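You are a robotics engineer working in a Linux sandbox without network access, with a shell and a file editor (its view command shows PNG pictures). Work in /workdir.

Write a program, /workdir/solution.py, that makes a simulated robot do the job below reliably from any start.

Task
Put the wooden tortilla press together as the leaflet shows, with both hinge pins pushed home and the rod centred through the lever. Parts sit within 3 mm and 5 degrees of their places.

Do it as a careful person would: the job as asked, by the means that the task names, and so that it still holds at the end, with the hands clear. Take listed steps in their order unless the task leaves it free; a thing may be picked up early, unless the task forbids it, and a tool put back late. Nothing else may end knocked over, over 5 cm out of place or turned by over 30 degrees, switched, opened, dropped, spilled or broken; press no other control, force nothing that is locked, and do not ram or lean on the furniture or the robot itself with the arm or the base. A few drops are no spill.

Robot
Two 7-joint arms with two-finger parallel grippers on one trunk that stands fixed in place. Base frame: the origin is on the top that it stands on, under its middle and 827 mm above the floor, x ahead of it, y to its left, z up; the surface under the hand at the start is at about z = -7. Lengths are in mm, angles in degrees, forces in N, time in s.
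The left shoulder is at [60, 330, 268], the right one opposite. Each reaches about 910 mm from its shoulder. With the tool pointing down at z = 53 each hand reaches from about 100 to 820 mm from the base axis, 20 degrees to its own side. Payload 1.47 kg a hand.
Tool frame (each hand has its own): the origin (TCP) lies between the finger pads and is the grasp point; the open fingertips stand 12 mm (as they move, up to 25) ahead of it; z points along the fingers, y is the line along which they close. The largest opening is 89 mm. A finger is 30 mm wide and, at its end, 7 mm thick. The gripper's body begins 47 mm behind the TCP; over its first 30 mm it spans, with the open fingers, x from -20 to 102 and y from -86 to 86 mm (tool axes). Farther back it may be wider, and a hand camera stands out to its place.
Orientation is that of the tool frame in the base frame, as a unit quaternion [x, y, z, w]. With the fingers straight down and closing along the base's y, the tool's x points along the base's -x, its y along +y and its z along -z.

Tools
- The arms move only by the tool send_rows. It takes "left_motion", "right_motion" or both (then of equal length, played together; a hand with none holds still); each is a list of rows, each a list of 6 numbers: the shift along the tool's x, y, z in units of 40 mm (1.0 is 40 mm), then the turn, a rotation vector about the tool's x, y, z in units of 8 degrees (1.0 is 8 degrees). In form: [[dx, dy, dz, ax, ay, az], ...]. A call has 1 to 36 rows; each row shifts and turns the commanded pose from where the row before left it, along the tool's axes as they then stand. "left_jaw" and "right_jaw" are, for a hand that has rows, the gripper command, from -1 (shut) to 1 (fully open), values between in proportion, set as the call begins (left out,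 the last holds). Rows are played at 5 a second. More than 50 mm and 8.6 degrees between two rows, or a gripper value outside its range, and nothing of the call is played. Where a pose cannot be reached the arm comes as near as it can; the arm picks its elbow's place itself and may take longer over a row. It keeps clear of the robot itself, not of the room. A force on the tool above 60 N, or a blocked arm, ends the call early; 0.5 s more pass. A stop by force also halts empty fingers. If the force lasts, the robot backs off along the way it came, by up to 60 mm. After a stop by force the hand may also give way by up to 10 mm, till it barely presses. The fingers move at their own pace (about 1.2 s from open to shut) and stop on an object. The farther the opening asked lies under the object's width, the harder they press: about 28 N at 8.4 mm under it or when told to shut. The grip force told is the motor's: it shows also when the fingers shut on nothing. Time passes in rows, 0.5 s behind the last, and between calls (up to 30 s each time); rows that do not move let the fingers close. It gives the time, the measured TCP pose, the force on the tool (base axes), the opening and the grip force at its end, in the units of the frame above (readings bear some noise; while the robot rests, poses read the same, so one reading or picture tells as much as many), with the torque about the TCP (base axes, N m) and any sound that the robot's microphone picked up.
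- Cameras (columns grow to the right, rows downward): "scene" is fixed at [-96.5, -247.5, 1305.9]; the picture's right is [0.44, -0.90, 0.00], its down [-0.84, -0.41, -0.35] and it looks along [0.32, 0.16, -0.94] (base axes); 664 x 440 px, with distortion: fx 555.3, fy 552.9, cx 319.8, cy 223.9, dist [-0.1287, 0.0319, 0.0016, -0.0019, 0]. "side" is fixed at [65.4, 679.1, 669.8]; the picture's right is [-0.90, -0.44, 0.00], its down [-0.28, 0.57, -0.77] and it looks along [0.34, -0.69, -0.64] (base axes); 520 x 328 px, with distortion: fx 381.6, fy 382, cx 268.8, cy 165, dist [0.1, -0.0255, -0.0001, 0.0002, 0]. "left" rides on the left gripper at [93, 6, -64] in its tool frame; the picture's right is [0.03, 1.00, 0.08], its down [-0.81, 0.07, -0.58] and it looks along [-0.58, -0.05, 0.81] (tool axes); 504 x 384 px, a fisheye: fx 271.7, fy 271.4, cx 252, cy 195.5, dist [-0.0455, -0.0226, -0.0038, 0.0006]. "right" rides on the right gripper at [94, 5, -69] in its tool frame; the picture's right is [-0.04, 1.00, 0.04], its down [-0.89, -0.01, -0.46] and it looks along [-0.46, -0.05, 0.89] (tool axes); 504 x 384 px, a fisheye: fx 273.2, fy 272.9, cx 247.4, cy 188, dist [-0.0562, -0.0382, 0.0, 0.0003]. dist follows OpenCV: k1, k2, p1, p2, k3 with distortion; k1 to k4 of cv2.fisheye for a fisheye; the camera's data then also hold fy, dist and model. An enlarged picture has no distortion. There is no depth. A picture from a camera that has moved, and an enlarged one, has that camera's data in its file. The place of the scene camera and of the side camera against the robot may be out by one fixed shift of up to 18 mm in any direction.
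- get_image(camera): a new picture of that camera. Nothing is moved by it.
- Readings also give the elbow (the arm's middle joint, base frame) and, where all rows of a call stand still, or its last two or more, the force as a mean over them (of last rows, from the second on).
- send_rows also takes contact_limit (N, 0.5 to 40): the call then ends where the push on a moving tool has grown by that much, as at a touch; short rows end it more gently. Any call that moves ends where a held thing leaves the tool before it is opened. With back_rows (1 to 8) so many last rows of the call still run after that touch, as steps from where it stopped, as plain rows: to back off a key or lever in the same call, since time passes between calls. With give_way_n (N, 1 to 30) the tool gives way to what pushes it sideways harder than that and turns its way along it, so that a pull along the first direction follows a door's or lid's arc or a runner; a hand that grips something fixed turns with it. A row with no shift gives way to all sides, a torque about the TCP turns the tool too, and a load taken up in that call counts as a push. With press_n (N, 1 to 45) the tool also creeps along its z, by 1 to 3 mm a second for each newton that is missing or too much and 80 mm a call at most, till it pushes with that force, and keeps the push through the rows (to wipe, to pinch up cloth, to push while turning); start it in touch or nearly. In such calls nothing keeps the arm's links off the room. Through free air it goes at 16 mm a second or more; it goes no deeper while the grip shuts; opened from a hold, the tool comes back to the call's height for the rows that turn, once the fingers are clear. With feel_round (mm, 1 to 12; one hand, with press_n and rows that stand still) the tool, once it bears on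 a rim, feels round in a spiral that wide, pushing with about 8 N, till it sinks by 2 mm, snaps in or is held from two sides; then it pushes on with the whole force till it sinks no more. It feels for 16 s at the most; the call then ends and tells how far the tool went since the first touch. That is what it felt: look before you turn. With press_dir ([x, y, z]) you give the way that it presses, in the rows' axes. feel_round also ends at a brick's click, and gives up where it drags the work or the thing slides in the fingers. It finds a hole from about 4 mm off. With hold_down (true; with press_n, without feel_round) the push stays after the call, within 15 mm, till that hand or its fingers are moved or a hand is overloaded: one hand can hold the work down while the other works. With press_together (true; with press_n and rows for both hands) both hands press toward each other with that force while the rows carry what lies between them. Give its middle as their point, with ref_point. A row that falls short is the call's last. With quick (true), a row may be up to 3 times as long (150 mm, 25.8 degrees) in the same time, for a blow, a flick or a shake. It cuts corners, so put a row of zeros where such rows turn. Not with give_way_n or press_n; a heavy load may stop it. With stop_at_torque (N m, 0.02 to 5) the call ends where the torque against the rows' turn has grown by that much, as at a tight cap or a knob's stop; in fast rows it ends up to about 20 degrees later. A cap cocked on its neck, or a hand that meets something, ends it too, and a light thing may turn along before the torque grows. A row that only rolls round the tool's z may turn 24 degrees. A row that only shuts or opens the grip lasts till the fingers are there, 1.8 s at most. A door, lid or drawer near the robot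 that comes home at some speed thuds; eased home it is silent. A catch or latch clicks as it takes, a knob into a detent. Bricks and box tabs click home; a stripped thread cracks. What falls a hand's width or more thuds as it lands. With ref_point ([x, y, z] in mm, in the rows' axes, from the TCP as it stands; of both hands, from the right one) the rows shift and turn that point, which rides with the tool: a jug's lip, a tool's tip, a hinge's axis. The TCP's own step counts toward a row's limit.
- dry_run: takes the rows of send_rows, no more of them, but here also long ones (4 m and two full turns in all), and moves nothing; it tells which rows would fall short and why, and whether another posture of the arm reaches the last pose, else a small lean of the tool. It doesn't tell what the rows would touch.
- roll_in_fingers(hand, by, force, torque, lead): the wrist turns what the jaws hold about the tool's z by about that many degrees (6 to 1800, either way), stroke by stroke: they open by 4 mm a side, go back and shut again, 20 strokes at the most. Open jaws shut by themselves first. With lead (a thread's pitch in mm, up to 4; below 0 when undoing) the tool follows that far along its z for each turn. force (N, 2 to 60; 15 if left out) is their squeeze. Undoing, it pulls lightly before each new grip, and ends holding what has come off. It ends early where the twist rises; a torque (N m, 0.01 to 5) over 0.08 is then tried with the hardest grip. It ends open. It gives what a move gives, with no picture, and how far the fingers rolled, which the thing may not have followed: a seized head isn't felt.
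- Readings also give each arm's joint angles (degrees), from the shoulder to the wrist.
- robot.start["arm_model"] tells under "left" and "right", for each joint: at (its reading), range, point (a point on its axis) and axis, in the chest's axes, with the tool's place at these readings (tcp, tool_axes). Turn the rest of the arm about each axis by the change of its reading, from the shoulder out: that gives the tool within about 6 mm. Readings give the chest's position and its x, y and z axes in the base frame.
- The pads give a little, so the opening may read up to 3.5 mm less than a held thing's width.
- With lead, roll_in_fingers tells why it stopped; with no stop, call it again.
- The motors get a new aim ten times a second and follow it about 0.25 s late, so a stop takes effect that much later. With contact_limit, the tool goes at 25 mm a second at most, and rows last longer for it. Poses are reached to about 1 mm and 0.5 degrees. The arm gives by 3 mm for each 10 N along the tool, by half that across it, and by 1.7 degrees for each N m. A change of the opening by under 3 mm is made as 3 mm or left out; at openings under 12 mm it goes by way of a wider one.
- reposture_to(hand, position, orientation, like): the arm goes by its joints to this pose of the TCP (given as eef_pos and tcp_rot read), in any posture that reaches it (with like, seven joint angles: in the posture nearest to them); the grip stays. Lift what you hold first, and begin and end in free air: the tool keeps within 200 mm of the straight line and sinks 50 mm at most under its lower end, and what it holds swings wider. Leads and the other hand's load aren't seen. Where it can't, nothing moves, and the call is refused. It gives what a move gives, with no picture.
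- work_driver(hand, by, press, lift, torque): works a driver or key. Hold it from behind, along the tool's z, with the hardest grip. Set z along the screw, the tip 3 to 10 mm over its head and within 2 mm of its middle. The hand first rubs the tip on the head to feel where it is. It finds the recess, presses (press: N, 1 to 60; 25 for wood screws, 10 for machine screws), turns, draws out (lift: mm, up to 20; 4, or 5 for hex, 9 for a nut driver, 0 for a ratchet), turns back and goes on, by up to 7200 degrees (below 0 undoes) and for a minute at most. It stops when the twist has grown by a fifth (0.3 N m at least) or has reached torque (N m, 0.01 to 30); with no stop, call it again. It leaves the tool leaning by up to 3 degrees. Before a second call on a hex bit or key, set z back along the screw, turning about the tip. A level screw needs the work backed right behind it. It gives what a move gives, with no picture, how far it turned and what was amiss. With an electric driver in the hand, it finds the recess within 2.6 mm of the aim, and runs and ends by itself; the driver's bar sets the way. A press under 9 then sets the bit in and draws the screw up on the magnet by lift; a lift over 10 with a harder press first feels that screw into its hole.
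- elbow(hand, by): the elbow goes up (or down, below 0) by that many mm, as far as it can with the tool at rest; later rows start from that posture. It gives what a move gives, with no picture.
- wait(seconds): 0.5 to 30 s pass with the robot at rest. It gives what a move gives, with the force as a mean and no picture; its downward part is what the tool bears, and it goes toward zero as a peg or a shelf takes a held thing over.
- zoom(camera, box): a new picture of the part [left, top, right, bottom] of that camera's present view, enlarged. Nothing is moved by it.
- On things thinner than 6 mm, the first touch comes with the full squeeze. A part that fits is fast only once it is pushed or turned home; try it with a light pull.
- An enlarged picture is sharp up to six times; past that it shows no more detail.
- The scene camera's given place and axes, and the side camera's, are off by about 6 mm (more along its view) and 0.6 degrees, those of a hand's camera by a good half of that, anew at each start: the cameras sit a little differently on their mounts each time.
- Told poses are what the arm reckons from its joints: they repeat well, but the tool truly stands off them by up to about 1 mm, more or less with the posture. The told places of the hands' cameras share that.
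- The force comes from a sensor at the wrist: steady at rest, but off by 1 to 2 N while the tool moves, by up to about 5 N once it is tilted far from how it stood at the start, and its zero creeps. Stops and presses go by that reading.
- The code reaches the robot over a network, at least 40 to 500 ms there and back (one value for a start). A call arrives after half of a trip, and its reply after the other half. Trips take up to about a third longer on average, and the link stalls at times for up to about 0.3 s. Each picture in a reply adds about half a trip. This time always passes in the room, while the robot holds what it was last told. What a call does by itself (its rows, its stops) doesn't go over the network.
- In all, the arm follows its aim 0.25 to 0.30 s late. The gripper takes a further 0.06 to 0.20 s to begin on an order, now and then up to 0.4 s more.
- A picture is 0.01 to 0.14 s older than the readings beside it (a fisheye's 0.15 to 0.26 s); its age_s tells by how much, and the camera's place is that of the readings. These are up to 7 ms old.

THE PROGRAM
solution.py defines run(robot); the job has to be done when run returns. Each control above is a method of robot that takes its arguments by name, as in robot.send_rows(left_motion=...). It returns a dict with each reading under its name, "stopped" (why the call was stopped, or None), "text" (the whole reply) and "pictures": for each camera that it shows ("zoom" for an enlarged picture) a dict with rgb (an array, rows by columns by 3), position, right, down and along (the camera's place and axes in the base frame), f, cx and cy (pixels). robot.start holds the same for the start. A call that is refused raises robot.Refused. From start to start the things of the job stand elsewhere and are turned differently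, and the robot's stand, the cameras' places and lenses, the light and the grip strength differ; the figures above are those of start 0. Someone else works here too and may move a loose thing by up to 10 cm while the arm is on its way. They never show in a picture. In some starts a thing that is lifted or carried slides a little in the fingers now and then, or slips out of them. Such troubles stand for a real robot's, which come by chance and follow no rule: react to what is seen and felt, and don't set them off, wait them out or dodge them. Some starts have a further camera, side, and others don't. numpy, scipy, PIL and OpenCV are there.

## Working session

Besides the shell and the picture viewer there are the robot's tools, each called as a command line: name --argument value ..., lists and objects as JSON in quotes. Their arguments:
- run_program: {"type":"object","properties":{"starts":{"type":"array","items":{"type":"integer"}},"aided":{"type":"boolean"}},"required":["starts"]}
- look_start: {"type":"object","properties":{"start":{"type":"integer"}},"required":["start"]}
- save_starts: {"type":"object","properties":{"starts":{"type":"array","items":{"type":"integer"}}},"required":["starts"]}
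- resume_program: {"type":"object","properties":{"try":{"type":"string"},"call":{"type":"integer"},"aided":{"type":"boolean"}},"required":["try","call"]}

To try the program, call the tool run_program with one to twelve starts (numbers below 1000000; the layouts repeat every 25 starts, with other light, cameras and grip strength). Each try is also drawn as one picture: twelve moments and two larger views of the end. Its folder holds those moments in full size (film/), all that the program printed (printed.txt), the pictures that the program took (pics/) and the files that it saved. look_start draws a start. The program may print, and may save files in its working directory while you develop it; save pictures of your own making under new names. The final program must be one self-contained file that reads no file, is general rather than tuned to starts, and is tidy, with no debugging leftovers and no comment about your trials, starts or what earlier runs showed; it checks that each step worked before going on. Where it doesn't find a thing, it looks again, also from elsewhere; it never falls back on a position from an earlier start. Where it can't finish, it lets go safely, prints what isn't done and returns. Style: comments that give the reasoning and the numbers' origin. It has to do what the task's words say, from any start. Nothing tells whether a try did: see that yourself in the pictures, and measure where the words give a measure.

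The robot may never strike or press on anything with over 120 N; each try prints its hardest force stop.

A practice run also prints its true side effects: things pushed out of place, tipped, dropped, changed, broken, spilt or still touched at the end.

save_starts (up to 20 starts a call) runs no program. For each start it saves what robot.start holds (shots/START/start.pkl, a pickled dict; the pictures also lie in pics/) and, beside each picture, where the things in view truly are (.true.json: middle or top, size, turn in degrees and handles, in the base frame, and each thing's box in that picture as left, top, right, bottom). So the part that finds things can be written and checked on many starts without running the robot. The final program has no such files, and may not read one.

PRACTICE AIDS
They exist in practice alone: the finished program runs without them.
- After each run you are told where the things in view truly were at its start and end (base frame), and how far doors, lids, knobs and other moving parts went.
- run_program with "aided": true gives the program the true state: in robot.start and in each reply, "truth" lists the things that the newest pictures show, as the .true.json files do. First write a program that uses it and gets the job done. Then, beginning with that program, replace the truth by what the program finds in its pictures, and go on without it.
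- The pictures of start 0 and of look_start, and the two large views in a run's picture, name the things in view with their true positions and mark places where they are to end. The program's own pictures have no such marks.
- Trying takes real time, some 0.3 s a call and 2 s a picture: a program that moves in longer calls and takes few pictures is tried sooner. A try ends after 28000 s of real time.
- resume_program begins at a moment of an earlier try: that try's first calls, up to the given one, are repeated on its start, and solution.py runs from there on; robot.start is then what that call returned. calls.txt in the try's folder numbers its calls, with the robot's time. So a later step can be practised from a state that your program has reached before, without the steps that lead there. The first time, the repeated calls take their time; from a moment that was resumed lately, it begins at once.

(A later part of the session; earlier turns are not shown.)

```bash
cd /workdir && cat src/e_detect.py src/f_hand.py
```

```text
# ---------------------------------------------------------------------------
# Finding things on the table
# ---------------------------------------------------------------------------

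class Chart:
    """Views from above, merged into one map for each height: only what really is at that
    height coincides in all of them. A map's layers are edges of eight directions, red and steel."""

    CELL = 2.0
    CORNER, CELLS = np.array([40.0, -520.0]), np.array([380, 520])  # all that the hands can reach

    def __init__(self, views):
        self.maps = {}
        self.sheets = [self._sheet(view) for view in views]

    def _sheet(self, view):
        """A view's layers on the plane z = 0, and a last one that tells where it sees anything."""
        eye, ray = view.T[:3, 3], view.T[:3, :3] @ np.r_[(len(view.image) / 2 - view.centre) / view.f, 1]
        corner = (eye - ray * eye[2] / ray[2])[:2] - 330
        grid = np.dstack([*(np.mgrid[:660, :660] + corner[:, None, None]), np.zeros((660, 660))])
        image = view.sample(view.pixels(grid))
        steepness = []
        for blur in (2.4, 0.8):
            dx, dy = np.gradient(cv2.GaussianBlur(image, None, blur), axis=(0, 1))
            steepness.append(np.sqrt((dx ** 2 + dy ** 2).sum(2)))
        sharp = np.maximum(steepness[1] - steepness[0], 0) ** 2
        doubled = np.arctan2(*(cv2.GaussianBlur(a.sum(2), None, 1.2) for a in (-2 * dx * dy, dy ** 2 - dx ** 2)))
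        layers = [sharp / (sharp + 0.02 ** 2) * np.maximum(np.cos(doubled - k * np.pi / 4), 0) ** 2 for k in range(8)]
        layers = [cv2.dilate(layer, np.ones((3, 3))) for layer in layers] + list(np.moveaxis(paints(image), 2, 0))
        layers = np.dstack([cv2.GaussianBlur(a, None, 1.0) - cv2.blur(a, (41, 41)) for a in layers])[::2, ::2]
        seen = view.shows(grid[3::6, 3::6].reshape(-1, 3)).reshape(110, 110).astype(np.float32)
        seen = cv2.resize(cv2.erode(seen, np.ones((3, 3))), (330, 330))[..., None]
        return eye, corner, (100 * np.dstack([layers * seen, seen])).astype(np.int16)

    def map(self, z):
        """The layers at a height, in percent."""
        z = 4 * round(z / 4)
        if z not in self.maps:
            total = 0
            for eye, corner, sheet in self.sheets:
                spread = eye[2] / (eye[2] - z)
                x, y = (eye[:2] + (self.CORNER - eye[:2]) * spread - corner) / self.CELL
                total += cv2.warpAffine(sheet, np.array([[spread, 0, y], [0, spread, x]]), self.CELLS[::-1],
                                        flags=cv2.INTER_LINEAR | cv2.WARP_INVERSE_MAP)
            # Where few views agree that counts for less.
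            self.maps[z] = np.moveaxis(total[..., :-1] / (total[..., -1:] / np.float32(100) + 0.7), 2, 0).astype(np.int8, "C")
        return self.maps[z]

    def places(self, shape, rest, count):
        """The likeliest (merit, pose) of a shape, turned about z and shifted from its pose `rest`."""
        lines = shape.outline(carry(inv(rest), rest[:3, 3] + 400 * Z))
        lines = lines[carry(rest, lines[:, :3])[:, 2] < 160]  # higher up the views hardly overlap
        lines = lines[np.linspace(0, len(lines) - 1, int(np.clip(len(lines) / 8, 40, 120))).astype(int)]
        ways = lines[:, 3:] @ rest[:3, :3].T
        points, bearings = carry(rest, lines[:, :3]), np.degrees(np.arctan2(ways[:, 1], ways[:, 0]))
        spots, paint = carry(rest, shape.paint[:, :3]), 8 + shape.paint[:, 3].astype(int)
        points = np.r_[points, spots]
        maps = [self.map(z) for z in points[:, 2]]
        best, yaws = np.zeros(self.CELLS, np.int16), np.zeros(self.CELLS)
        radius = max(np.linalg.norm(points[:, :2], axis=1).max(), 25)
        for yaw in np.arange(0, 360, np.degrees(4 / radius)):  # steps of 4 mm at the rim
            cells = np.round(carry(turn(Z, yaw), points)[:, :2] / self.CELL).astype(int)
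            (x0, y0), (x1, y1) = (-cells.min(0)).clip(0), self.CELLS - cells.max(0).clip(0)
            if x0 < x1 and y0 < y1:
                total = np.zeros((x1 - x0, y1 - y0), np.int16)
                for layers, (x, y), k in zip(maps, cells, np.r_[np.round((bearings + yaw) / 22.5).astype(int) % 8, paint]):
                    total += layers[k, x0 + x:x1 + x, y0 + y:y1 + y]
                better = total > best[x0:x1, y0:y1]
                best[x0:x1, y0:y1][better], yaws[x0:x1, y0:y1][better] = total[better], yaw
        peaks = np.argwhere((best == cv2.dilate(best, np.ones((7, 7)))) & (best > 0))
        peaks = peaks[np.argsort(-best[tuple(peaks.T)])[:count]]
        return [(best[x, y] / len(points), shift(*(self.CORNER + self.CELL * np.array([x, y]))) @ turn(Z, yaws[x, y]) @ rest)
                for x, y in peaks]


KIT = {"plate": 1, "lever": 1, "pin": 2, "rod": 1, "tall post": 2, "short post": 2}  # the plainest to see first


class Stocktaking:
    """Puts on the bench what some views from above show. The chart proposes places, a fit in
    the views themselves decides, and what has been found rules out its room for the rest."""

    SEEN = 0.3  # from so far off, things score less than FOUND

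    def __init__(self, bench, views):
        self.bench, self.views, self.chart = bench, views, Chart(views)

    def fitted(self, shape, T, kind, size=0.0):
        points = carry(T, shape.outline(carry(inv(T), T[:3, 3] + 400 * Z))[::9, :3])
        shares = np.array([view.shows(points).mean() for view in self.views])
        views = [self.views[i] for i in np.argsort(-shares)[:None if kind == "board" else 8] if shares[i]]
        spin = 170 / np.ptp(points, axis=0).max()
        flat = freedom(T, pose(), (2.5, 2.5, 0.7 + 1.5 * size), (0, 0, max(spin, 0.5)), size)
        others = self.bench.things(self.bench.press if kind == "base" else ())
        if kind == "leaflet":
            return fit(shape, T, views, freedom(T, T, (8, 2, 2), (2, 1, 1)), others, tolerance=1.2)
        if kind in ROUND:  # which may lie across an edge
            return fit_firmly(shape, T, views, flat, freedom(T, pose(), 3, 1.5 * spin), others, tolerance=0.9, most=120)
        return fit(shape, T, views, flat, others, tolerance=0.9, most=120 if "post" in kind else 260)

    def likeliest(self, shape, rests, count):
        places = [place for rest in rests for place in self.chart.places(shape, rest, count)]
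        return [T for _, T in sorted(places, key=lambda place: -place[0])]

    def sized(self, kind, guesses, doubt):
        """The best fit from some guesses of pose and of the kit's size, and the size by that fit."""
        found, s = max(((self.fitted(make_shapes(s)[kind], T, kind, doubt), s) for T, s in guesses),
                       key=lambda pair: pair[0].score)
        note("  sized", kind, round(found.score, 2), s * found.size, found.T[:3, 3])  # dev
        return found, round(s * found.size, 4)

    def size_up(self):
        """The base tells the table's height, which is within 1 cm of z = -7, and the kit's size;
        the board, being three times as long, then tells that size better."""
        bench = self.bench
        guesses = sorted(((*place, s) for s in np.arange(0.9, 1.09, 0.03) for z in (10, 18, 26)
                          for place in self.chart.places(make_shapes(s)["base"], shift(z=z), 1)), key=lambda g: -g[0])
        base, s = self.sized("base", [(T, s) for _, T, s in guesses[:3]], 1.5)
        base, s = self.sized("base", [(base.T @ turn(Z, flip), s + more) for flip in (0, 180) for more in (-0.01, 0, 0.01)], 0.7)
        board, board_size = self.sized("board", [(T, s + more) for more in (-0.006, 0, 0.006) for T in self.likeliest(
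            make_shapes(s + more)["board"], [shift(z=base.T[2, 3] - 15 * s)], 1)], 0.3)
        s = board_size if board.score > FOUND else s
        base, s = self.sized("base", [(raised(base.T, by), s) for by in (-2, 0, 2)], 0)
        if base.score > self.SEEN:
            bench.scale, bench.shapes, bench.table = s, make_shapes(s), base.T[2, 3] - 25 * s
            bench.press = [Thing("base", bench.shapes["base"], base.T)]
        return base.score > self.SEEN

    def find_press(self):
        bench, shape = self.bench, Group(self.bench.press)
        guesses = [bench.base.T] + self.likeliest(shape, [shift(z=bench.base.T[2, 3])], 3)
        found = max((self.fitted(shape, T, "base") for T in guesses), key=lambda f: f.score)
        note("  press", round(found.score, 2), offset(bench.base.T, found.T))  # dev
        if found.score > self.SEEN:
            bench.put_press(found.T)
        return found.score > self.SEEN

    def leeway(self, thing):
        """The gap between a thing and the others. The board's sockets and cradles are hollow; the
        leaflet's margin looks just like the rod, which therefore has to be well clear of it."""
        others = [t.solids()[:1 if t.kind == "board" else None] for t in self.bench.things()]
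        others += [t.at(t.T @ shift(0, -8, 12)).solids() for t in self.bench.fixed if (t.kind, thing.kind) == ("stand", "rod")]
        return clearance(thing.solids(), np.concatenate(others + [self.bench.solids(self.bench.things())]), 5)

    def guesses(self, kind):
        """Where a thing may be: in one of its seats, or resting on the table or on something flat."""
        bench, shape = self.bench, self.bench.shapes[kind]
        board = bench.table + 10 * bench.scale
        if kind == "board":
            return self.likeliest(shape, [shift(z=board)], 2)
        if kind == "leaflet":  # leaning back, away from the robot
            return [T for T in self.likeliest(shape, [shift(z=bench.table) @ turn(X, 63)], 60) if T[0, 1] > 0.3][:8]
        levels = [bench.table, board] + [t.T[2, 3] + t.shape.boxes[0, 1, 2] for t in bench.things()
                                         if t.kind in ("base", "plate")]
        rests = [raised(T, z) for T in resting_poses(kind, shape) for z in levels]
        rests += [shift(z=board + 14 * bench.scale)] * (kind == "rod")  # in its cradles
        rests += [shift(z=board + 2) @ turn(Y, tilt) for tilt in (-7, 17) if kind == "pin"]  # across the board's edge
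        lying = (T for T in self.likeliest(shape, rests, 30) if -4 < self.leeway(Thing(kind, shape, T)) < 2 + 4 * (kind in ROUND))
        seats = [bench.base.T @ seat.T for seat in bench.seats() if seat.kind == kind]
        if kind in ROUND:
            seats = [lengthwise(shape, T @ shift(x), self.views, bench.things()) for T in seats for x in (-40, 40)]
        return seats + list(itertools.islice(lying, 30 if "post" in kind else 12))

    def find(self, kind, wanted):
        """Put up to so many things of a kind on the bench; tells whether all were found."""
        bench, shape = self.bench, self.bench.shapes[kind]
        fits = [self.fitted(shape, T, kind) for T in self.guesses(kind)] if wanted else []

        def merit(found):
            refuted = any(t.kind == kind and gap(t.T, found.T)[0] < 5 for t in bench.phantoms)
            return found.score + found.worse_half - refuted

        for found in sorted(fits, key=merit, reverse=True):
            thing = Thing(kind, shape, upright(kind, found.T))
            possible = kind not in KIT or self.leeway(thing) > -3 or any(bench.engaged(thing, s) for s in bench.seats())
            new = all(t.kind != kind or gap(t.T, thing.T)[0] > 15 for t in bench.things())
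            if possible and new and wanted >= 0: note("  cand", kind, wanted, round(found.score, 2), round(found.worse_half, 2), found.T[:3, 3]); wanted -= not wanted  # dev
            if wanted > 0 and found.score > self.SEEN and possible and new:
                (bench.loose if kind in KIT else bench.fixed).append(thing)
                bench.fixed += [Thing("stand", bench.shapes["leaflet's stand"], thing.T)] * (kind == "leaflet")
                wanted -= 1
        return wanted <= 0

    def run(self):
        """Gives the kinds of things that were not found."""
        bench = self.bench
        bench.fixed, bench.loose = [], []
        if not (self.find_press() if bench.press else self.size_up()):
            return ["base"]
        return [kind for kind, count in {"board": 1, "leaflet": 1, **KIT}.items()
                if not self.find(kind, count - sum(t.kind == kind for t in bench.press))]


# ---------------------------------------------------------------------------
# One hand: its moves and its camera
# ---------------------------------------------------------------------------

class Trouble(Exception):
    """A step did not go as planned."""


class Lost(Trouble):
    """Something is not where it was thought to be."""


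class Hand:
    OPEN = 89.0

    def __init__(self, robot, name):
        start = robot.start
        self.robot, self.name = robot, name
        self.arm = Arm(start["arm_model"][name], pose(np.array(start["chest axes"]).T, start["chest position"]))
        self.shoulder = self.arm.points[0]
        self.read(start)
        self.aim = self.T
        self.lens = start["pictures"][name]
        self.mount = inv(self.T) @ camera_pose(self.lens)
        self.told_mounts = [self.mount]
        self.calibrated, self.cast = False, 0.0
        self.load, self.load_width = None, 0.0  # the part in the fingers, posed in the tool frame
        self.refused = []  # postures that the robot would not take
        # With the arm turned out and back, its shoulder's motor is out of the other hand's way.
        self.side = np.sign(self.shoulder[1])
        self.siding = shift(*self.shoulder[:2]) @ turn(Z, 130 * self.side) @ shift(450, 0, 290) @ turn(Z, 180) @ DOWN
        self.parked = self.arm.solve([self.siding])[0][0][0]
        x, y, z = self.mount[:3, 3]
        # Gripper body, cable box, wrist, camera and its bracket, each with about 4 mm to spare.
        self.body = np.array([box((-24, 35), 55, (-80, -45)), box((-37, 42), 55, (-160, -75)),
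                              box((-59, -30), 22, (-122, -76)), box(48, 48, (-310, -150)),
                              box((x - 26, x + 25), (y - 26, y + 26), (z - 42, z + 9)),
                              box((30, x), (y - 22, y + 22), (-150, z - 20))])

    def read(self, reply):
        self.T = pose(Rotation.from_quat(reply[self.name + "_tcp_rot"]).as_matrix(), reply[self.name + "_eef_pos"])
        self.q = np.array(reply[self.name + "_joint angles"])
        self.width = reply[self.name + "_width"]
        self.force = np.array(reply[self.name + "_ft_force"])
        self.stopped = reply.get("stopped")
        self.reply = reply  # dev

    def solids(self, T, width, load=None):
        solids = placed(T, np.r_[finger_boxes(width), self.body])
        return np.r_[solids, placed(T @ load.T, load.shape.boxes)] if load else solids

    def forearm(self, q):
        """Cubes that cover the wrist's knuckle and the forearm."""
        _, joints, _ = self.arm.forward(q)
        middles = np.linspace(joints[0, 5], joints[0, 3], 5)
        return placed(pose(), box(45, 45, 45) + middles[:, None])

    def bulk(self, postures):
        """The room that the arm takes in some postures: balls (middle and radius) round its links
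        with their motor housings, sized by where the robot stops itself, and the gripper's solids."""
        tools, joints, axes = self.arm.forward(postures)
        balls = []
        for T, at, axis in zip(tools, joints, axes):
            links = [(at[j] - half * axis[j], at[j] + half * axis[j], 63) for j, half in ((1, 55), (3, 55), (5, 35))]
            links += [((at[1] + at[3]) / 2, at[3], 95), (at[3], at[5], 78),
                      (*carry(T, [(0, 0, -320), (0, 0, -180)]), 62), (*carry(T, [(0, 0, -140), (0, 0, -90)]), 72)]
            balls += [np.c_[np.linspace(start, end, 5), [radius] * 5] for start, end, radius in links]
        return np.vstack(balls), np.concatenate([self.solids(T, 30) for T in tools])

    def obey(self, reply, may_stop=False):
        """Take in a call's reply, and raise what was not meant to happen."""
        self.read(reply)
        if self.stopped:
            self.aim = self.T
        if self.load and self.width < self.load_width - 4:
            self.load = None
            raise Lost("a part slipped out of the fingers")
        if self.stopped and not may_stop:
            raise Lost(self.stopped)

    def swing(self, q, T):
        """Go by the joints to posture q, which has the tool at T."""
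        note("  swing", self.name, T[:3, 3].round(), q.round(), "from", self.q.round(), self.reply["time_s"])  # dev
        try:
            reply = self.robot.reposture_to(hand=self.name, position=T[:3, 3].tolist(), like=q.tolist(),
                                            orientation=Rotation.from_matrix(T[:3, :3]).as_quat().tolist())
        except self.robot.Refused as refusal:
            self.refused.append(q)
            raise Trouble(str(refusal)) from None
        self.aim = T
        self.obey(reply)

    def send(self, rows, width=None, **options):
        jaw = {} if width is None else {self.name + "_jaw": float(np.clip(2 * width / self.OPEN - 1, -1, 1))}
        self.obey(self.robot.send_rows(**{self.name + "_motion": np.asarray(rows).tolist()}, **jaw, **options),
                  may_stop=bool(options))

    def glide(self, goal, speed=120.0, **options):
        """Move in a straight line at `speed` mm/s. A row lasts 0.2 s, its units are 40 mm and
        8 degrees, and it adds to the pose last commanded, not to the one reached."""
        start, whole = self.aim, offset(self.aim, goal)
        count = int(np.clip(np.ceil(max(np.linalg.norm(whole[:3]) / (0.2 * speed),
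                                        np.linalg.norm(whole[3:]) / 5)), 1, 36))
        poses = [nudge(whole * k / count) for k in range(count + 1)]
        self.aim = goal
        self.send([offset(a, b) / [40, 40, 40, 8, 8, 8] for a, b in zip(poses, poses[1:])], **options)
        if self.stopped:
            gone = offset(start, self.T)[:3] @ whole[:3] / max(whole[:3] @ whole[:3], 1e-6)
            self.aim = start @ nudge(whole * np.r_[[gone] * 3, [np.clip(gone, 0, 1)] * 3])
        note("  glide", self.name[0], whole.round(1), "err", offset(goal, self.T).round(2), "F", self.force, "w", self.width, self.stopped and self.stopped[26:70], self.reply["time_s"])  # dev

    def drive(self, goal, most):
        """Push on to a pose with at most about `most` N; gives by how much it fell short. The arm
        yields by a millimetre to every 1.5 N, sideways too, which would cant a pin in its bore.
        So the aim is led by what the readings lack, and taken back at the end."""
        way, idle = unit(goal[:3, 3] - self.aim[:3, 3]), self.force
        for _ in range(30):
            lack = goal[:3, 3] - self.T[:3, 3]
            short, spare = lack @ way, most - (idle - self.force) @ way
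            if short < 0.5 or spare < 0:
                break
            aside = lack - short * way
            aside *= max(0, 1 - 0.6 / max(np.linalg.norm(aside), 0.1))  # poses scatter by that much anyway
            self.glide(pose(at=min(short, 8, 1.5 + spare / 2.5) * way + aside) @ self.aim, 14)
        self.glide(pose(at=-short * way) @ goal, 25)
        return short

    def press(self, way, force, rows, **options):
        """Let the robot press along a direction of the base frame."""
        self.send(np.zeros((rows, 6)), press_n=force, press_dir=(way @ self.T[:3, :3]).tolist(), **options)
        note("  press", self.name[0], force, options, offset(self.aim, self.T).round(1), "F", self.force, self.stopped and self.stopped[26:90], self.reply["time_s"])  # dev
        self.aim = self.T

    def jaws(self, width):
        if abs(width - self.width) > 1:
            self.send(np.zeros((1, 6)), width)
        note("  jaws", round(width, 1), self.width, self.reply[self.name + "_grip_force"], self.force, self.reply["time_s"])  # dev

    def rest(self):
        self.obey(self.robot.wait(seconds=0.5))

    def window(self, T, point, radius):
        """The box of the fisheye picture that shows a ball round a point, with the tool at T,
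        and the share of it that is within the frame."""
        p = carry(inv(T @ self.mount), point)
        if p[2] < 30:
            return None, 0.0
        half = min(radius / p[2], 0.6)
        lens = self.lens
        K = np.array([[lens["f"], 0, lens["cx"]], [0, lens["fy"], lens["cy"]], [0, 0, 1]])
        corners = p[:2] / p[2] + half * np.array([[[-1.0, -1], [1, -1], [-1, 1], [1, 1]]])
        u, v = np.sort(cv2.fisheye.distortPoints(corners, K, np.array(lens["dist"], float))[0], axis=0).T
        wanted = np.array([[u[1], v[1]], [u[2], v[2]]])
        within = np.clip(wanted, 0, lens["rgb"].shape[1::-1])
        return within.ravel().tolist(), np.diff(within, axis=0).prod() / max(np.diff(wanted, axis=0).prod(), 1)

    def zoom(self, point, radius):
        frame, share = self.window(self.T, point, radius)
        if share < 0.3:
            return None
        picture = self.robot.zoom(camera=self.name, box=frame)["pictures"]["zoom"]
        self.told_mounts.append(inv(self.T) @ camera_pose(picture))
        return picture

    def views(self, point, radius):
        """A list with an enlarged view of a ball round a point; empty if that is out of sight."""
        picture = self.zoom(point, radius)
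        if picture is None:
            return []
        # The camera's pose is told with more digits than the tool's, so it gives the tool's.
        told = np.mean(self.told_mounts, 0)
        tool = camera_pose(picture) @ inv(pose(Rotation.from_matrix(told[:3, :3]).as_matrix(), told[:3, 3]))
        near = [gripper_in_sight(tool, self.width)] + ([self.load.at(tool @ self.load.T)] if self.load else [])
        return [View(picture, tool @ self.mount, near, self.cast)]

    def calibrate(self):
        """The camera's told place is up to 9 mm out; the open fingers show where it really
        is, and their grey pads show its colour cast."""
        pictures = [self.zoom(carry(self.T, (0, side * 47, 0)), 33) for side in (-1, 1)]
        views = [View(p, self.mount) for p in pictures if p]
        outline = open_finger_outline(88.7)
        T = fit(outline, pose(), views, freedom(pose(), self.mount, (2.5, 2.5, 5), 0.3), tolerance=0.25).T
        T, score, *_ = fit(outline, T, views, freedom(pose(), self.mount, (0.5, 0.5, 1), 1), tolerance=0.2,
                           search=False)
        note("calibrate", self.name, round(score, 2), offset(self.mount, inv(T) @ self.mount))  # dev
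        if score > 0.6:
            self.mount, self.calibrated = inv(T) @ self.mount, True
            pads = carry(T, list(itertools.product((-8, 0, 8), (-44.3, 44.3), (-15, -5, 5))))
            self.cast = np.median(np.vstack([v.sample(v.pixels(pads))[v.shows(pads)] for v in views]), 0) * (0, 1, 1)
```

```bash
cd /workdir && cat src/g_plan.py
```

```text
# ---------------------------------------------------------------------------
# Where parts belong, and how to hold them
# ---------------------------------------------------------------------------

class Seat:
    """A part's place in the base's frame; it goes in along its own axis `way`, by `depth` mm."""

    def __init__(self, kind, T, way, depth):
        self.kind, self.T, self.way, self.depth = kind, T, way, depth


Grasp = namedtuple("Grasp", "T width cost")  # the tool in the part's frame; width 0 is a push
Goal = namedtuple("Goal", "T run seat")  # where a part is left, and its last stretch in its own frame
Move = namedtuple("Move", "cost hand part grasp opening goal")

STEEPEST = 62  # leaning more, the cable box would touch the table
HEADROOM = 135  # the finished press stands 114 mm above the table


def leaflet_steps(s):
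    """The leaflet's steps 2 to 7 (step 1 is the base, which lies ready)."""
    def pair(kind, x, y, z, way, depth):
        return [Seat(kind, shift(side * x * s, y * s, z * s) @ turn(Z, 90 + 90 * side), way, depth * s)
                for side in (-1, 1)]

    def single(kind, y, z, way, depth):
        return pair(kind, 0, y, z, way, depth)[:1]

    return {"short posts in the wide-set mortises": pair("short post", 68, 110.5, 21, -Z, 18),
            "plate between the short posts": single("plate", 20.9, 38, -Z, 30),
            "hinge pins pushed home": pair("pin", 64.8, 110.5, 28.3, X, 48),
            "tall posts in the close-set mortises": pair("tall post", 22.75, -112, 43, -Z, 18),
            "lever between the tall posts": single("lever", -2, 72, -Z, 28),
            "rod centred through the lever": single("rod", -112, 72.2, X, 79.8)}


def symmetries(kind):
    """Turns of a part that leave it looking the same."""
    flips = (0,) if kind in ("base", "plate", "lever", "pin") else (0, 180)
    rolls = range(-60, 61, 15) if kind in ROUND else (0,)
    return [turn(Z, flip) @ turn(X, roll) for flip in flips for roll in rolls]


def nearest_form(kind, wanted, T):
    """Of the poses that look the same as `wanted`, the one nearest to T."""
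    best = max((wanted @ S for S in symmetries(kind)), key=lambda P: np.trace(P[:3, :3].T @ T[:3, :3]))
    return best @ turn(X, offset(best, T)[3]) if kind in ROUND else best


def reach(shape, way):
    """How far a shape reaches from its origin along one of its own directions."""
    return extent(placed(pose(), shape.boxes), way)[1]


def holds(part):
    """Where a part can be pinched: the box between the pads, the spot aimed at, a cost, and
    planes (normal, least distance) that the fingertips must not cross."""
    boxes, up = part.shape.boxes, part.T[2, :3]
    face = boxes[2 * (part.kind == "plate")]
    floor = -reach(part.shape, -up)

    def line(cylinder):
        """A cylinder touches the pads along a line, which has to lie 2.5 mm inside them."""
        return box((cylinder[0, 0] + 3, cylinder[1, 0]), cylinder[1, 1], 2.5)

    if part.kind == "pin":
        # Best with the pads short of the head's inner face: then it goes home in one push.
        neck, (rest,) = face[1, 0], resting_poses("pin", part.shape)
        ground = rest[2, :3], 1.5 - rest[2, 3]
        return [(line(face), (neck - 12, 0, 3.5), 0, [ground, (-X, 1.5 - neck)]),
                (line(face), (neck - 2, 0, 6), 0.5, [ground]),
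                *[(line(boxes[1]), (neck + x, 0, 6), 1, [ground, (X, neck + 3)]) for x in (12, 28)]]
    if part.kind == "rod":
        # Off the middle, so that more of it goes in, yet between its cradles; else it lies flat.
        return [(line(face), (side * x, 0, 4), cost, limits) for side in (-1, 1)
                for x, cost, limits in ((5, 0, []), (5, 1, [(up, floor + 1)]), (22, 1, [(up, floor + 1)]))]
    limits = [(up, floor + 2.5), (Z, face[0, 2] + 3)]
    if part.kind == "plate":
        return [(face, face.mean(0), 0, limits)]
    if part.kind == "lever":
        return [(face, (0, y, 0), abs(y) / 25, limits) for y in (0, -25, 25, -50, 50)]
    top = face[1, 2] - 12
    return [(face, (0, 0, z), (top - z) / 100, limits) for z in np.arange(top, face[0, 2] + 15, -22)]


def grasps(part, step):
    """Ways to pinch a part as it lies, with the tool leaning by multiples of `step` degrees."""
    yaws = (0, 90, 180, 270) if "post" in part.kind else (90, 270) if part.kind == "lever" else (0, 180)
    rolls = np.arange(-30, 31, step) if part.kind in ROUND else (0,)
    for (face, spot, cost, limits), yaw, roll, pitch in itertools.product(holds(part), yaws, rolls,
                                                                          np.arange(-180, 180, step)):
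        G = turn(X, roll) @ turn(Z, yaw) @ DOWN @ turn(Y, pitch)
        if lean(part.T @ G) > STEEPEST:
            continue
        across = 0 if yaw % 180 else 1
        width = face[1, across] - face[0, across]
        x, y, z = G[:3, :3].T
        tip = spot + 11 * z
        for normal, least in 3 * limits:
            short = least - (tip @ normal - 15.3 * abs(x @ normal) - (width / 2 + 12) * abs(y @ normal))
            way = unit(normal - (normal @ y) * y)
            tip = tip + way * max(short, 0) / max(way @ normal, 0.1)
        G[:3, 3] = tip - fingertip(width) * z
        touching = np.stack(np.meshgrid(*(np.linspace(*face[:, i], 1 if i == across else 40) for i in range(3))), -1)
        on_pad = (np.abs((touching - tip) @ x) < 15) & (np.abs((touching - tip) @ z + 19.5) < 19.5)
        share = on_pad.mean() * np.diff(face, axis=0).prod() / width / (70 if part.kind in ROUND else 600)  # mm²
        if share > 0.3:
            # A pin that slides back under its push should slide into the pads, not out at their tips.
            yield Grasp(G, width, cost + 2 * max(0, 1 - share) + 4 * max(0, -z[0]) * (part.kind == "pin"))


def pushes(part, way):
    """Ways to set the side of the shut fingers, 7 mm above their tips, behind a round part."""
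    for yaw, roll, pitch in itertools.product((0, 180), range(-30, 31, 15), range(-30, 31, 15)):
        G = turn(X, roll) @ turn(Z, yaw) @ DOWN @ turn(Y, pitch)
        G[:3, 3] = -way * (reach(part.shape, -way) + 15.3 / np.cos(np.radians(pitch))) - (fingertip(0) - 7) * G[:3, 2]
        yield Grasp(G, 0, (pitch / 25) ** 2)


def way_in(goal):
    """A part's poses from the start of its run to where it is left."""
    return [goal.T @ pose(at=-share * goal.run) for share in (1, 0.5, 0)]


# ---------------------------------------------------------------------------
# Free space: postures, routes and viewpoints
# ---------------------------------------------------------------------------

def between_arms(first, second):
    """What is left between two arms' bulks beyond the margin; the grippers' is 20 mm."""
    balls = np.linalg.norm(first[0][:, None, :3] - second[0][:, :3], axis=2) - first[0][:, 3:] - second[0][:, 3]
    return min(balls.min(), clearance(first[1], second[1], 35) - 20) if balls.min() > -20 else balls.min()


class Bench:
    """What is known of the table and the things on it, and the room that they leave."""

    def __init__(self, hands):
        self.hands = hands
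        self.table, self.scale, self.shapes = -7.0, 1.0, make_shapes(1.0)
        self.fixed, self.press, self.loose = [], [], []  # press: the base, then what is mounted
        self.phantoms = []  # parts that a close look did not find
        # The robot's own mast, and the round columns of its arms on their square plates.
        self.trunk = placed(pose(), np.array([box(32, 32, (0, 900)), box(62, 62, (0, 40))] + [
            box(x, y, (-30, top)) + (*hand.shoulder[:2], 0) for hand in hands
            for x, y, top in ((66, 40, 330), (40, 66, 330), (66, 66, 1))]))
        self.parked = {self.other(hand): hand.bulk(hand.parked) for hand in hands}

    @property
    def base(self):
        return self.press[0]

    def other(self, hand):
        return self.hands[hand is self.hands[0]]

    def things(self, without=()):
        return [t for t in self.fixed + self.press + self.loose if t not in without]

    def solids(self, without=()):
        table = placed(shift(z=self.table), np.array([box((-100, 1100), 500, (-40, 0))]))
        return np.concatenate([table, self.trunk] + [t.solids() for t in self.things(without)])

    def put_press(self, T):
        change = T @ inv(self.base.T)
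        for thing in self.press:
            thing.T = change @ thing.T

    def seats(self):
        return [seat for seats in leaflet_steps(self.scale).values() for seat in seats]

    def misfit(self, part, seat):
        """How far a part is from a seat: along the way in, across it, and in degrees."""
        step = offset(nearest_form(part.kind, self.base.T @ seat.T, part.T), part.T)
        along = step[:3] @ seat.way
        return np.array([abs(along), np.linalg.norm(step[:3] - along * seat.way), np.linalg.norm(step[3:])])

    def engaged(self, part, seat):
        return part.kind == seat.kind and (self.misfit(part, seat) < (seat.depth - 2, 7, 15)).all()

    def aloft(self, hand, T, load=None):
        """The pose straight above T at which the hand and its load pass over everything."""
        return raised(T, self.table + HEADROOM - extent(hand.solids(T, 30, load))[0])

    def postures(self, hand, path, obstacles):
        """The best postures for a path of tool poses that leave the arm room, and their cost."""
        for postures, cost in hand.arm.solve(path, hand.q):
            if all(np.abs(postures[0] - q)[:6].max() > 8 for q in hand.refused) \
                    and min(clearance(hand.forearm(q), obstacles) for q in postures) > 3 \
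                    and between_arms(hand.bulk(postures), self.parked[hand]) > 0:
                yield postures, cost

    def posture(self, hand, path, obstacles):
        return next(self.postures(hand, path, obstacles), (None, np.inf))

    def route(self, hand, start, end):
        """Postures to pass so that the swing from one posture to another meets nothing."""
        obstacles, other = self.solids(), self.other(hand).bulk(self.other(hand).q)

        def solids(q):
            return hand.solids(hand.arm.forward(q)[0][0], hand.width, hand.load)

        def leeway(q):
            return min(clearance(np.r_[solids(q), hand.forearm(q)], obstacles, 15), between_arms(hand.bulk(q), other) + 10)

        def legs(first, last, splits):
            path = np.linspace(first, last, int(np.abs(last - first).max() / 8) + 3)
            gaps, lows = [leeway(q) for q in path], [extent(solids(q))[0] for q in path]
            blocked = min(gaps) < min(gaps[0], gaps[-1], 12) - 3
            # The robot takes a long swing or one that sags only in parts.
            if not splits or not blocked and min(lows) > min(lows[0], lows[-1]) - 12 and len(path) < 15:
                if min(gaps) < min(3, leeway(start) - 1):
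                    raise Trouble("no free way for the arm")
                return [last]
            middle = (first + last) / 2
            T = raised(hand.arm.forward(middle)[0][0], max(0, (lows[0] + lows[-1]) / 2 - extent(solids(middle))[0]))
            asides = [(0, 0, 40), (-60, 0, 20), (60, 0, 20), (0, -60, 20), (0, 60, 20)] if blocked else [(0, 0, 0)]
            tried = [hand.arm.toward(middle[None], pose(at=aside) @ T, 15) for aside in asides]
            middle = max([q for (q,), (reached,) in tried if reached and hand.arm.allows(q)] + [middle], key=leeway)
            return legs(first, middle, splits - 1) + legs(middle, last, splits - 1)

        return legs(start, end, 3)

    def viewpoint(self, hand, points, radius, liked, eyes, others):
        """A posture and tool pose, near the `liked` pose, from which the camera sees most of the
        points, and sees them from another side than the earlier `eyes` did."""
        target = (points.min(0) + points.max(0)) / 2
        heading = np.degrees(np.arctan2(-liked[0, 1], liked[1, 1]))
        stances = [liked] + [turn(Z, heading + yaw) @ DOWN @ tilt for yaw in (0, -45, 45, -90, 90, 180)
                             for tilt in (pose(), turn(Y, 20), turn(X, 20), turn(X, -20))]
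        options = [liked]
        for stance, u, v in itertools.product(stances, (-0.35, 0, 0.35), (-0.45, -0.15, 0.15)):
            T = self.aloft(hand, stance, hand.load)
            camera = T @ hand.mount
            ray = camera[:3, :3] @ unit(np.array([u, v, 1]))
            if ray[2] < -0.5:
                distance = max((target[2] - camera[2, 3]) / ray[2], radius / 0.55)
                options.append(pose(at=target - distance * ray - camera[:3, 3]) @ T)

        def merit(T):
            eye = (T @ hand.mount)[:3, 3]
            near = [gripper_in_sight(T, hand.width)] + ([hand.load.at(T @ hand.load.T)] if hand.load else [])
            seen = (1 - hidden(points, eye, near + others).mean()) * hand.window(T, target, radius)[1]
            apart = min([35] + [angle(eye - target, e - target) for e in eyes]) / 35
            distance, twist = gap(liked, T)
            return seen * (1 + 2 * apart) - (max(0, angle(eye - target, Z) - 30) / 25) ** 2 - distance / 1500 - twist / 250

        obstacles = self.solids()
        for T in sorted(options, key=merit, reverse=True):
            if clearance(hand.solids(T, hand.width, hand.load), obstacles, 16) > 15:
                postures, cost = self.posture(hand, [T], obstacles)
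                if cost < 4:
                    return postures[0], T
        raise Trouble("no place to look from")


# ---------------------------------------------------------------------------
# Choosing the next move
# ---------------------------------------------------------------------------

class Planner:
    """Finds the next move toward some empty seats, for the bench as it now is. Costs add up
    from a weak hold, a leaning tool, little room and strained joints; a plain move costs about 1.
    `whim` scatters them, so that a move that failed is not just repeated."""

    DEAREST = 14

    def __init__(self, bench, seats, whim=0.0):
        self.bench, self.seats, self.whim = bench, seats, whim
        self.random = np.random.default_rng(round(100 * whim))
        self.visits, self.braces, self.step = {}, {}, 15

    def room(self, hand, path, width, obstacles):
        """The cost of the squeeze along a path near things, and how wide the fingers may open."""
        best = np.inf, None
        for spare, cost in ((16, 0), (8, 0.5)) if width else ((0, 0),):
            solids = np.concatenate([hand.solids(T, w) for T in path for w in (width, width + spare)])
            if cost < best[0] and clearance(solids, obstacles, 1) > 0.3:
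                solids[:, 0, 2] += 7  # so that the top below the fingertips does not count
                beside = clearance(solids, obstacles, 8)
                if beside > 1.2:
                    best = min(best, (cost + (8 - beside) ** 2 / 40, width + spare))
        return best

    def visit(self, hand, part, grasp, goal, without):
        """The cost of picking a part up (without a goal) or leaving it at a goal, and the opening to use."""
        bench = self.bench
        path = [T @ grasp.T for T in (way_in(goal) if goal else [part.T])]
        key = hand, round(grasp.width), len(without), (np.round(path, 2) + 0.0).tobytes()
        if key not in self.visits:
            obstacles = bench.solids(without)
            cost, opening = self.room(hand, path, grasp.width, obstacles)
            if opening is not None:
                postures, strain = bench.posture(hand, [bench.aloft(hand, path[0], part.at(inv(grasp.T)))] + path, obstacles)
                cost += strain
                if postures is not None and goal and goal.seat and part.kind == "pin":
                    cost += next(self.brace(hand, goal, postures), [np.inf])[0] / 2
            self.visits[key] = cost, opening
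        return self.visits[key]

    def stances(self, hand, side):
        """How a hand's shut fingers can press the work down while a pin is pushed toward the
        base's `side`: on the post of that side, which leaves the plate free to line up."""
        bench = self.bench
        leans = [pose()] + [turn(Z, bearing) @ turn(Y, side * by) @ turn(Z, -bearing)
                            for by in (20, 35) for bearing in (0, -50, 50, -100, 100)]
        obstacles, found = bench.solids(), []
        for tilt, yaw in itertools.product(leans, range(0, 360, 90)):
            T = bench.base.T @ pose(at=np.array([68 * side, 110.5, 45]) * bench.scale) @ tilt @ turn(Z, yaw) @ DOWN
            lowest = np.clip(-20 * T[2, :2], -1, 1) * (13, 7)  # the corner of the tips that touches
            T = T @ shift(*-lowest, -fingertip(0))
            if clearance(hand.solids(raised(T, 9), 0), obstacles, 7) > 6:
                for postures, cost in itertools.islice(bench.postures(hand, [bench.aloft(hand, T), T], obstacles), 0, 5, 2):
                    found.append((cost + (lean(T) / 40) ** 2, postures[0], T, hand.bulk(postures)))
        return sorted(found, key=lambda stance: stance[0])

    def brace(self, hand, goal, postures):
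        """The other hand's stances (cost, posture above, pose) that are clear of a pushing hand."""
        side = np.sign(self.bench.base.T[:3, 0] @ goal.T[:3, :3] @ goal.run)
        if (hand, side) not in self.braces:
            self.braces[hand, side] = self.stances(self.bench.other(hand), side)
        pusher = hand.bulk(postures[[0, 1, -1]])
        for cost, q, T, bulk in self.braces[hand, side]:
            if between_arms(bulk, pusher) > 3:
                yield cost, q, T

    def seat_options(self, part, grasp):
        """The ways (grasp, goal) in which a part can go into one of the seats."""
        for seat, S in itertools.product(self.seats, symmetries(part.kind)):
            way = -seat.way if part.kind == "rod" and carry(grasp.T, (0, 0, 15))[0] > 0 else seat.way
            # Pads that would meet the post, which ends 17 mm above the bore, leave the rest of
            # the way to a push from behind.
            tip = fingertip(grasp.width)
            pads = extent(placed(grasp.T, np.array([box(15.3, 1, (tip - 25, tip))])), way)[1]
            short = max(0, pads + 1.2 + seat.depth - reach(part.shape, way)) if part.kind in ROUND else 0
            short += 2 * (short > 0)
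            if not short or seat.depth - short > 20:
                yield (grasp._replace(cost=grasp.cost + (short > 0)),
                       Goal(self.bench.base.T @ seat.T @ S @ pose(at=-short * way), (seat.depth + 8 - short) * way, seat))

    def cheapest(self, part, options, without, bound=DEAREST, holder=None):
        """The cheapest of some (grasp, goal) pairs as a move, or None. `holder` has the part already."""
        bench, best = self.bench, None
        around = [t.solids() for t in bench.things(bench.press + without) if t.kind != "board"] + [bench.trunk]
        options = [(grasp.cost + (lean(part.T @ grasp.T) / 40) ** 2 * (not holder) + (lean(goal.T @ grasp.T) / 40) ** 2
                    + self.whim * self.random.random(), grasp, goal)
                   for grasp, goal in options if lean(goal.T @ grasp.T) < STEEPEST]
        for (cost, grasp, goal), hand in itertools.product(sorted(options, key=lambda o: o[0]),
                                                           [holder] if holder else bench.hands):
            if cost > bound - 0.7:  # hardly any pair of visits costs less
                break
            opening = 0
            if grasp.width and not holder:
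                picking, opening = self.visit(hand, part, grasp, None, without)
                cost += picking
                if cost > bound or clearance(hand.solids(part.T @ grasp.T, grasp.width + 16), part.solids(), 3) < 2:
                    continue
            cost += self.visit(hand, part, grasp, goal, without)[0]
            if cost < bound and all(clearance(part.at(T).solids(), np.concatenate(around), 2) > 1 for T in way_in(goal)):
                best, bound = Move(cost, hand, part, grasp, opening, goal), cost
        return best

    def direct(self, part, without, bound=DEAREST):
        """A part straight into a seat; one that is stuck in it already is pushed the rest of the way."""
        for seat in self.seats:
            if part.kind in ROUND and self.bench.engaged(part, seat):
                T = nearest_form(part.kind, self.bench.base.T @ seat.T, part.T)
                way = X if part.kind == "pin" or offset(T, part.T)[0] < 0 else -X
                tail = -reach(part.shape, -way) * way
                goal = Goal(T, tail - carry(inv(T) @ part.T, tail) + 7 * way, seat)
                return self.cheapest(part, [(grasp, goal) for grasp in pushes(part, way)], without, bound)
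        return self.cheapest(part, [o for grasp in grasps(part, self.step) for o in self.seat_options(part, grasp)], without, bound)

    def spots(self, part, supports, avoid=()):
        """Poses in which a part can be set down as it lay before: at a few free places, from
        where both hands reach best outward, and at least 130 mm from the points to `avoid`."""
        bench, places, found = self.bench, [], []
        rest = max(resting_poses(part.kind, part.shape, every=True), key=lambda T: T[2, :3] @ part.T[2, :3])
        grid = sorted(itertools.product(range(220, 521, 20), range(-380, 381, 20)),
                      key=lambda p: np.hypot(p[0] - 400, p[1]))
        obstacles = bench.solids([part])
        low, high = part.shape.boxes.min((0, 1)) - 8, part.shape.boxes.max((0, 1)) + 8
        corners = np.array(list(itertools.product(*zip(low, high))))
        turns = [turn(Z, yaw) @ rest for yaw in range(0, 360, 45)]
        for place, support in itertools.product(np.array(grid), [t for t in bench.fixed + bench.press if t.kind in supports]):
            if len(places) > 5 or any(np.linalg.norm(place - p) < 90 for p in places) \
                    or any(np.linalg.norm(place - p[:2]) < 130 for p in avoid):
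                continue
            top, here = support.shape.boxes[0, 1, 2], []
            for T in shift(*place, support.T[2, 3] + top) @ np.array(turns):
                feet = carry(inv(support.T) @ T, corners) * (1, 1, 0) + (0, 0, top - 1)
                if box_distance(feet, support.shape.boxes).max() <= 0 \
                        and clearance(part.at(raised(T, 9)).solids(), obstacles, 8) > 7:
                    here.append(T)
            if len(here) > 3:
                places.append(place)
                found += here
        return found

    def set_down(self, part, T, without, bound=DEAREST):
        goal = Goal(T, -10 * T[2, :3], None)
        return self.cheapest(part, [(grasp, goal) for grasp in grasps(part, self.step)], without, bound)

    def staged(self, part, without, bound=DEAREST):
        """The first of two moves: to a spot where the part lies better for the second."""
        best, lifting = None, min([grasp.cost + self.visit(hand, part, grasp, None, without)[0]
                                   for grasp in grasps(part, self.step) for hand in self.bench.hands], default=np.inf)
        for tried, T in enumerate(self.spots(part, ("board", "base", "plate")) if lifting < bound - 4 else []):
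            second = self.direct(part.at(T), without, bound - 2 - lifting)
            first = second and self.set_down(part, T, without, bound - 2 - second.cost)
            if first:
                best = first._replace(cost=first.cost + second.cost + 2)
                bound = best.cost - 0.5
            if best and best.cost - lifting < 5 + tried / 4:  # the longer the search, the less choosy
                break
        return best

    def best(self, parts, without=()):
        best = None
        for way, part in itertools.product((self.direct, self.staged), parts):
            if not best or way == self.direct or best.cost > 6:
                best = way(part, [part, *without], best.cost if best else self.DEAREST) or best
        return best

    def next_move(self):
        bench = self.bench
        parts = [t for t in bench.loose if t.kind == self.seats[0].kind]
        if not parts:
            raise Lost(f"a {self.seats[0].kind} is nowhere to be seen")
        parts = [t for t in parts if any(bench.engaged(t, seat) for seat in self.seats)] or parts
        move = self.best(parts)
        # Otherwise some loose thing near the part or its seat has to be put aside first.
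        busy = [t.T[:3, 3] for t in parts] + [carry(bench.base.T @ s.T, -s.depth * s.way) for s in self.seats]
        for thing in bench.loose:
            near = box_distance(carry(inv(thing.T), busy), thing.shape.boxes).min() < 120
            self.visits.clear()
            if not move and near and thing not in parts and self.best(parts, [thing]):
                moves = (self.set_down(thing, T, [thing]) for T in self.spots(thing, ("board",), busy))
                move = next(filter(None, moves), None)
        if not move:
            raise Lost(f"no hand can bring a {parts[0].kind} to its place")
        return move

    def held_move(self, hand, part, to_seat):
        """What to do with a part that is still in the fingers after a setback."""
        grasp = Grasp(inv(hand.load.T), hand.width, 0)
        options = list(self.seat_options(part, grasp)) if to_seat else []
        move = self.cheapest(part, options, [part], holder=hand) or self.cheapest(
            part, [(grasp, Goal(T, -10 * T[2, :3], None)) for T in [part.T] + self.spots(part, ("board",))],
            [part], holder=hand)
        if not move:
            raise Trouble(f"no place to put the {part.kind} down")
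        return move
```

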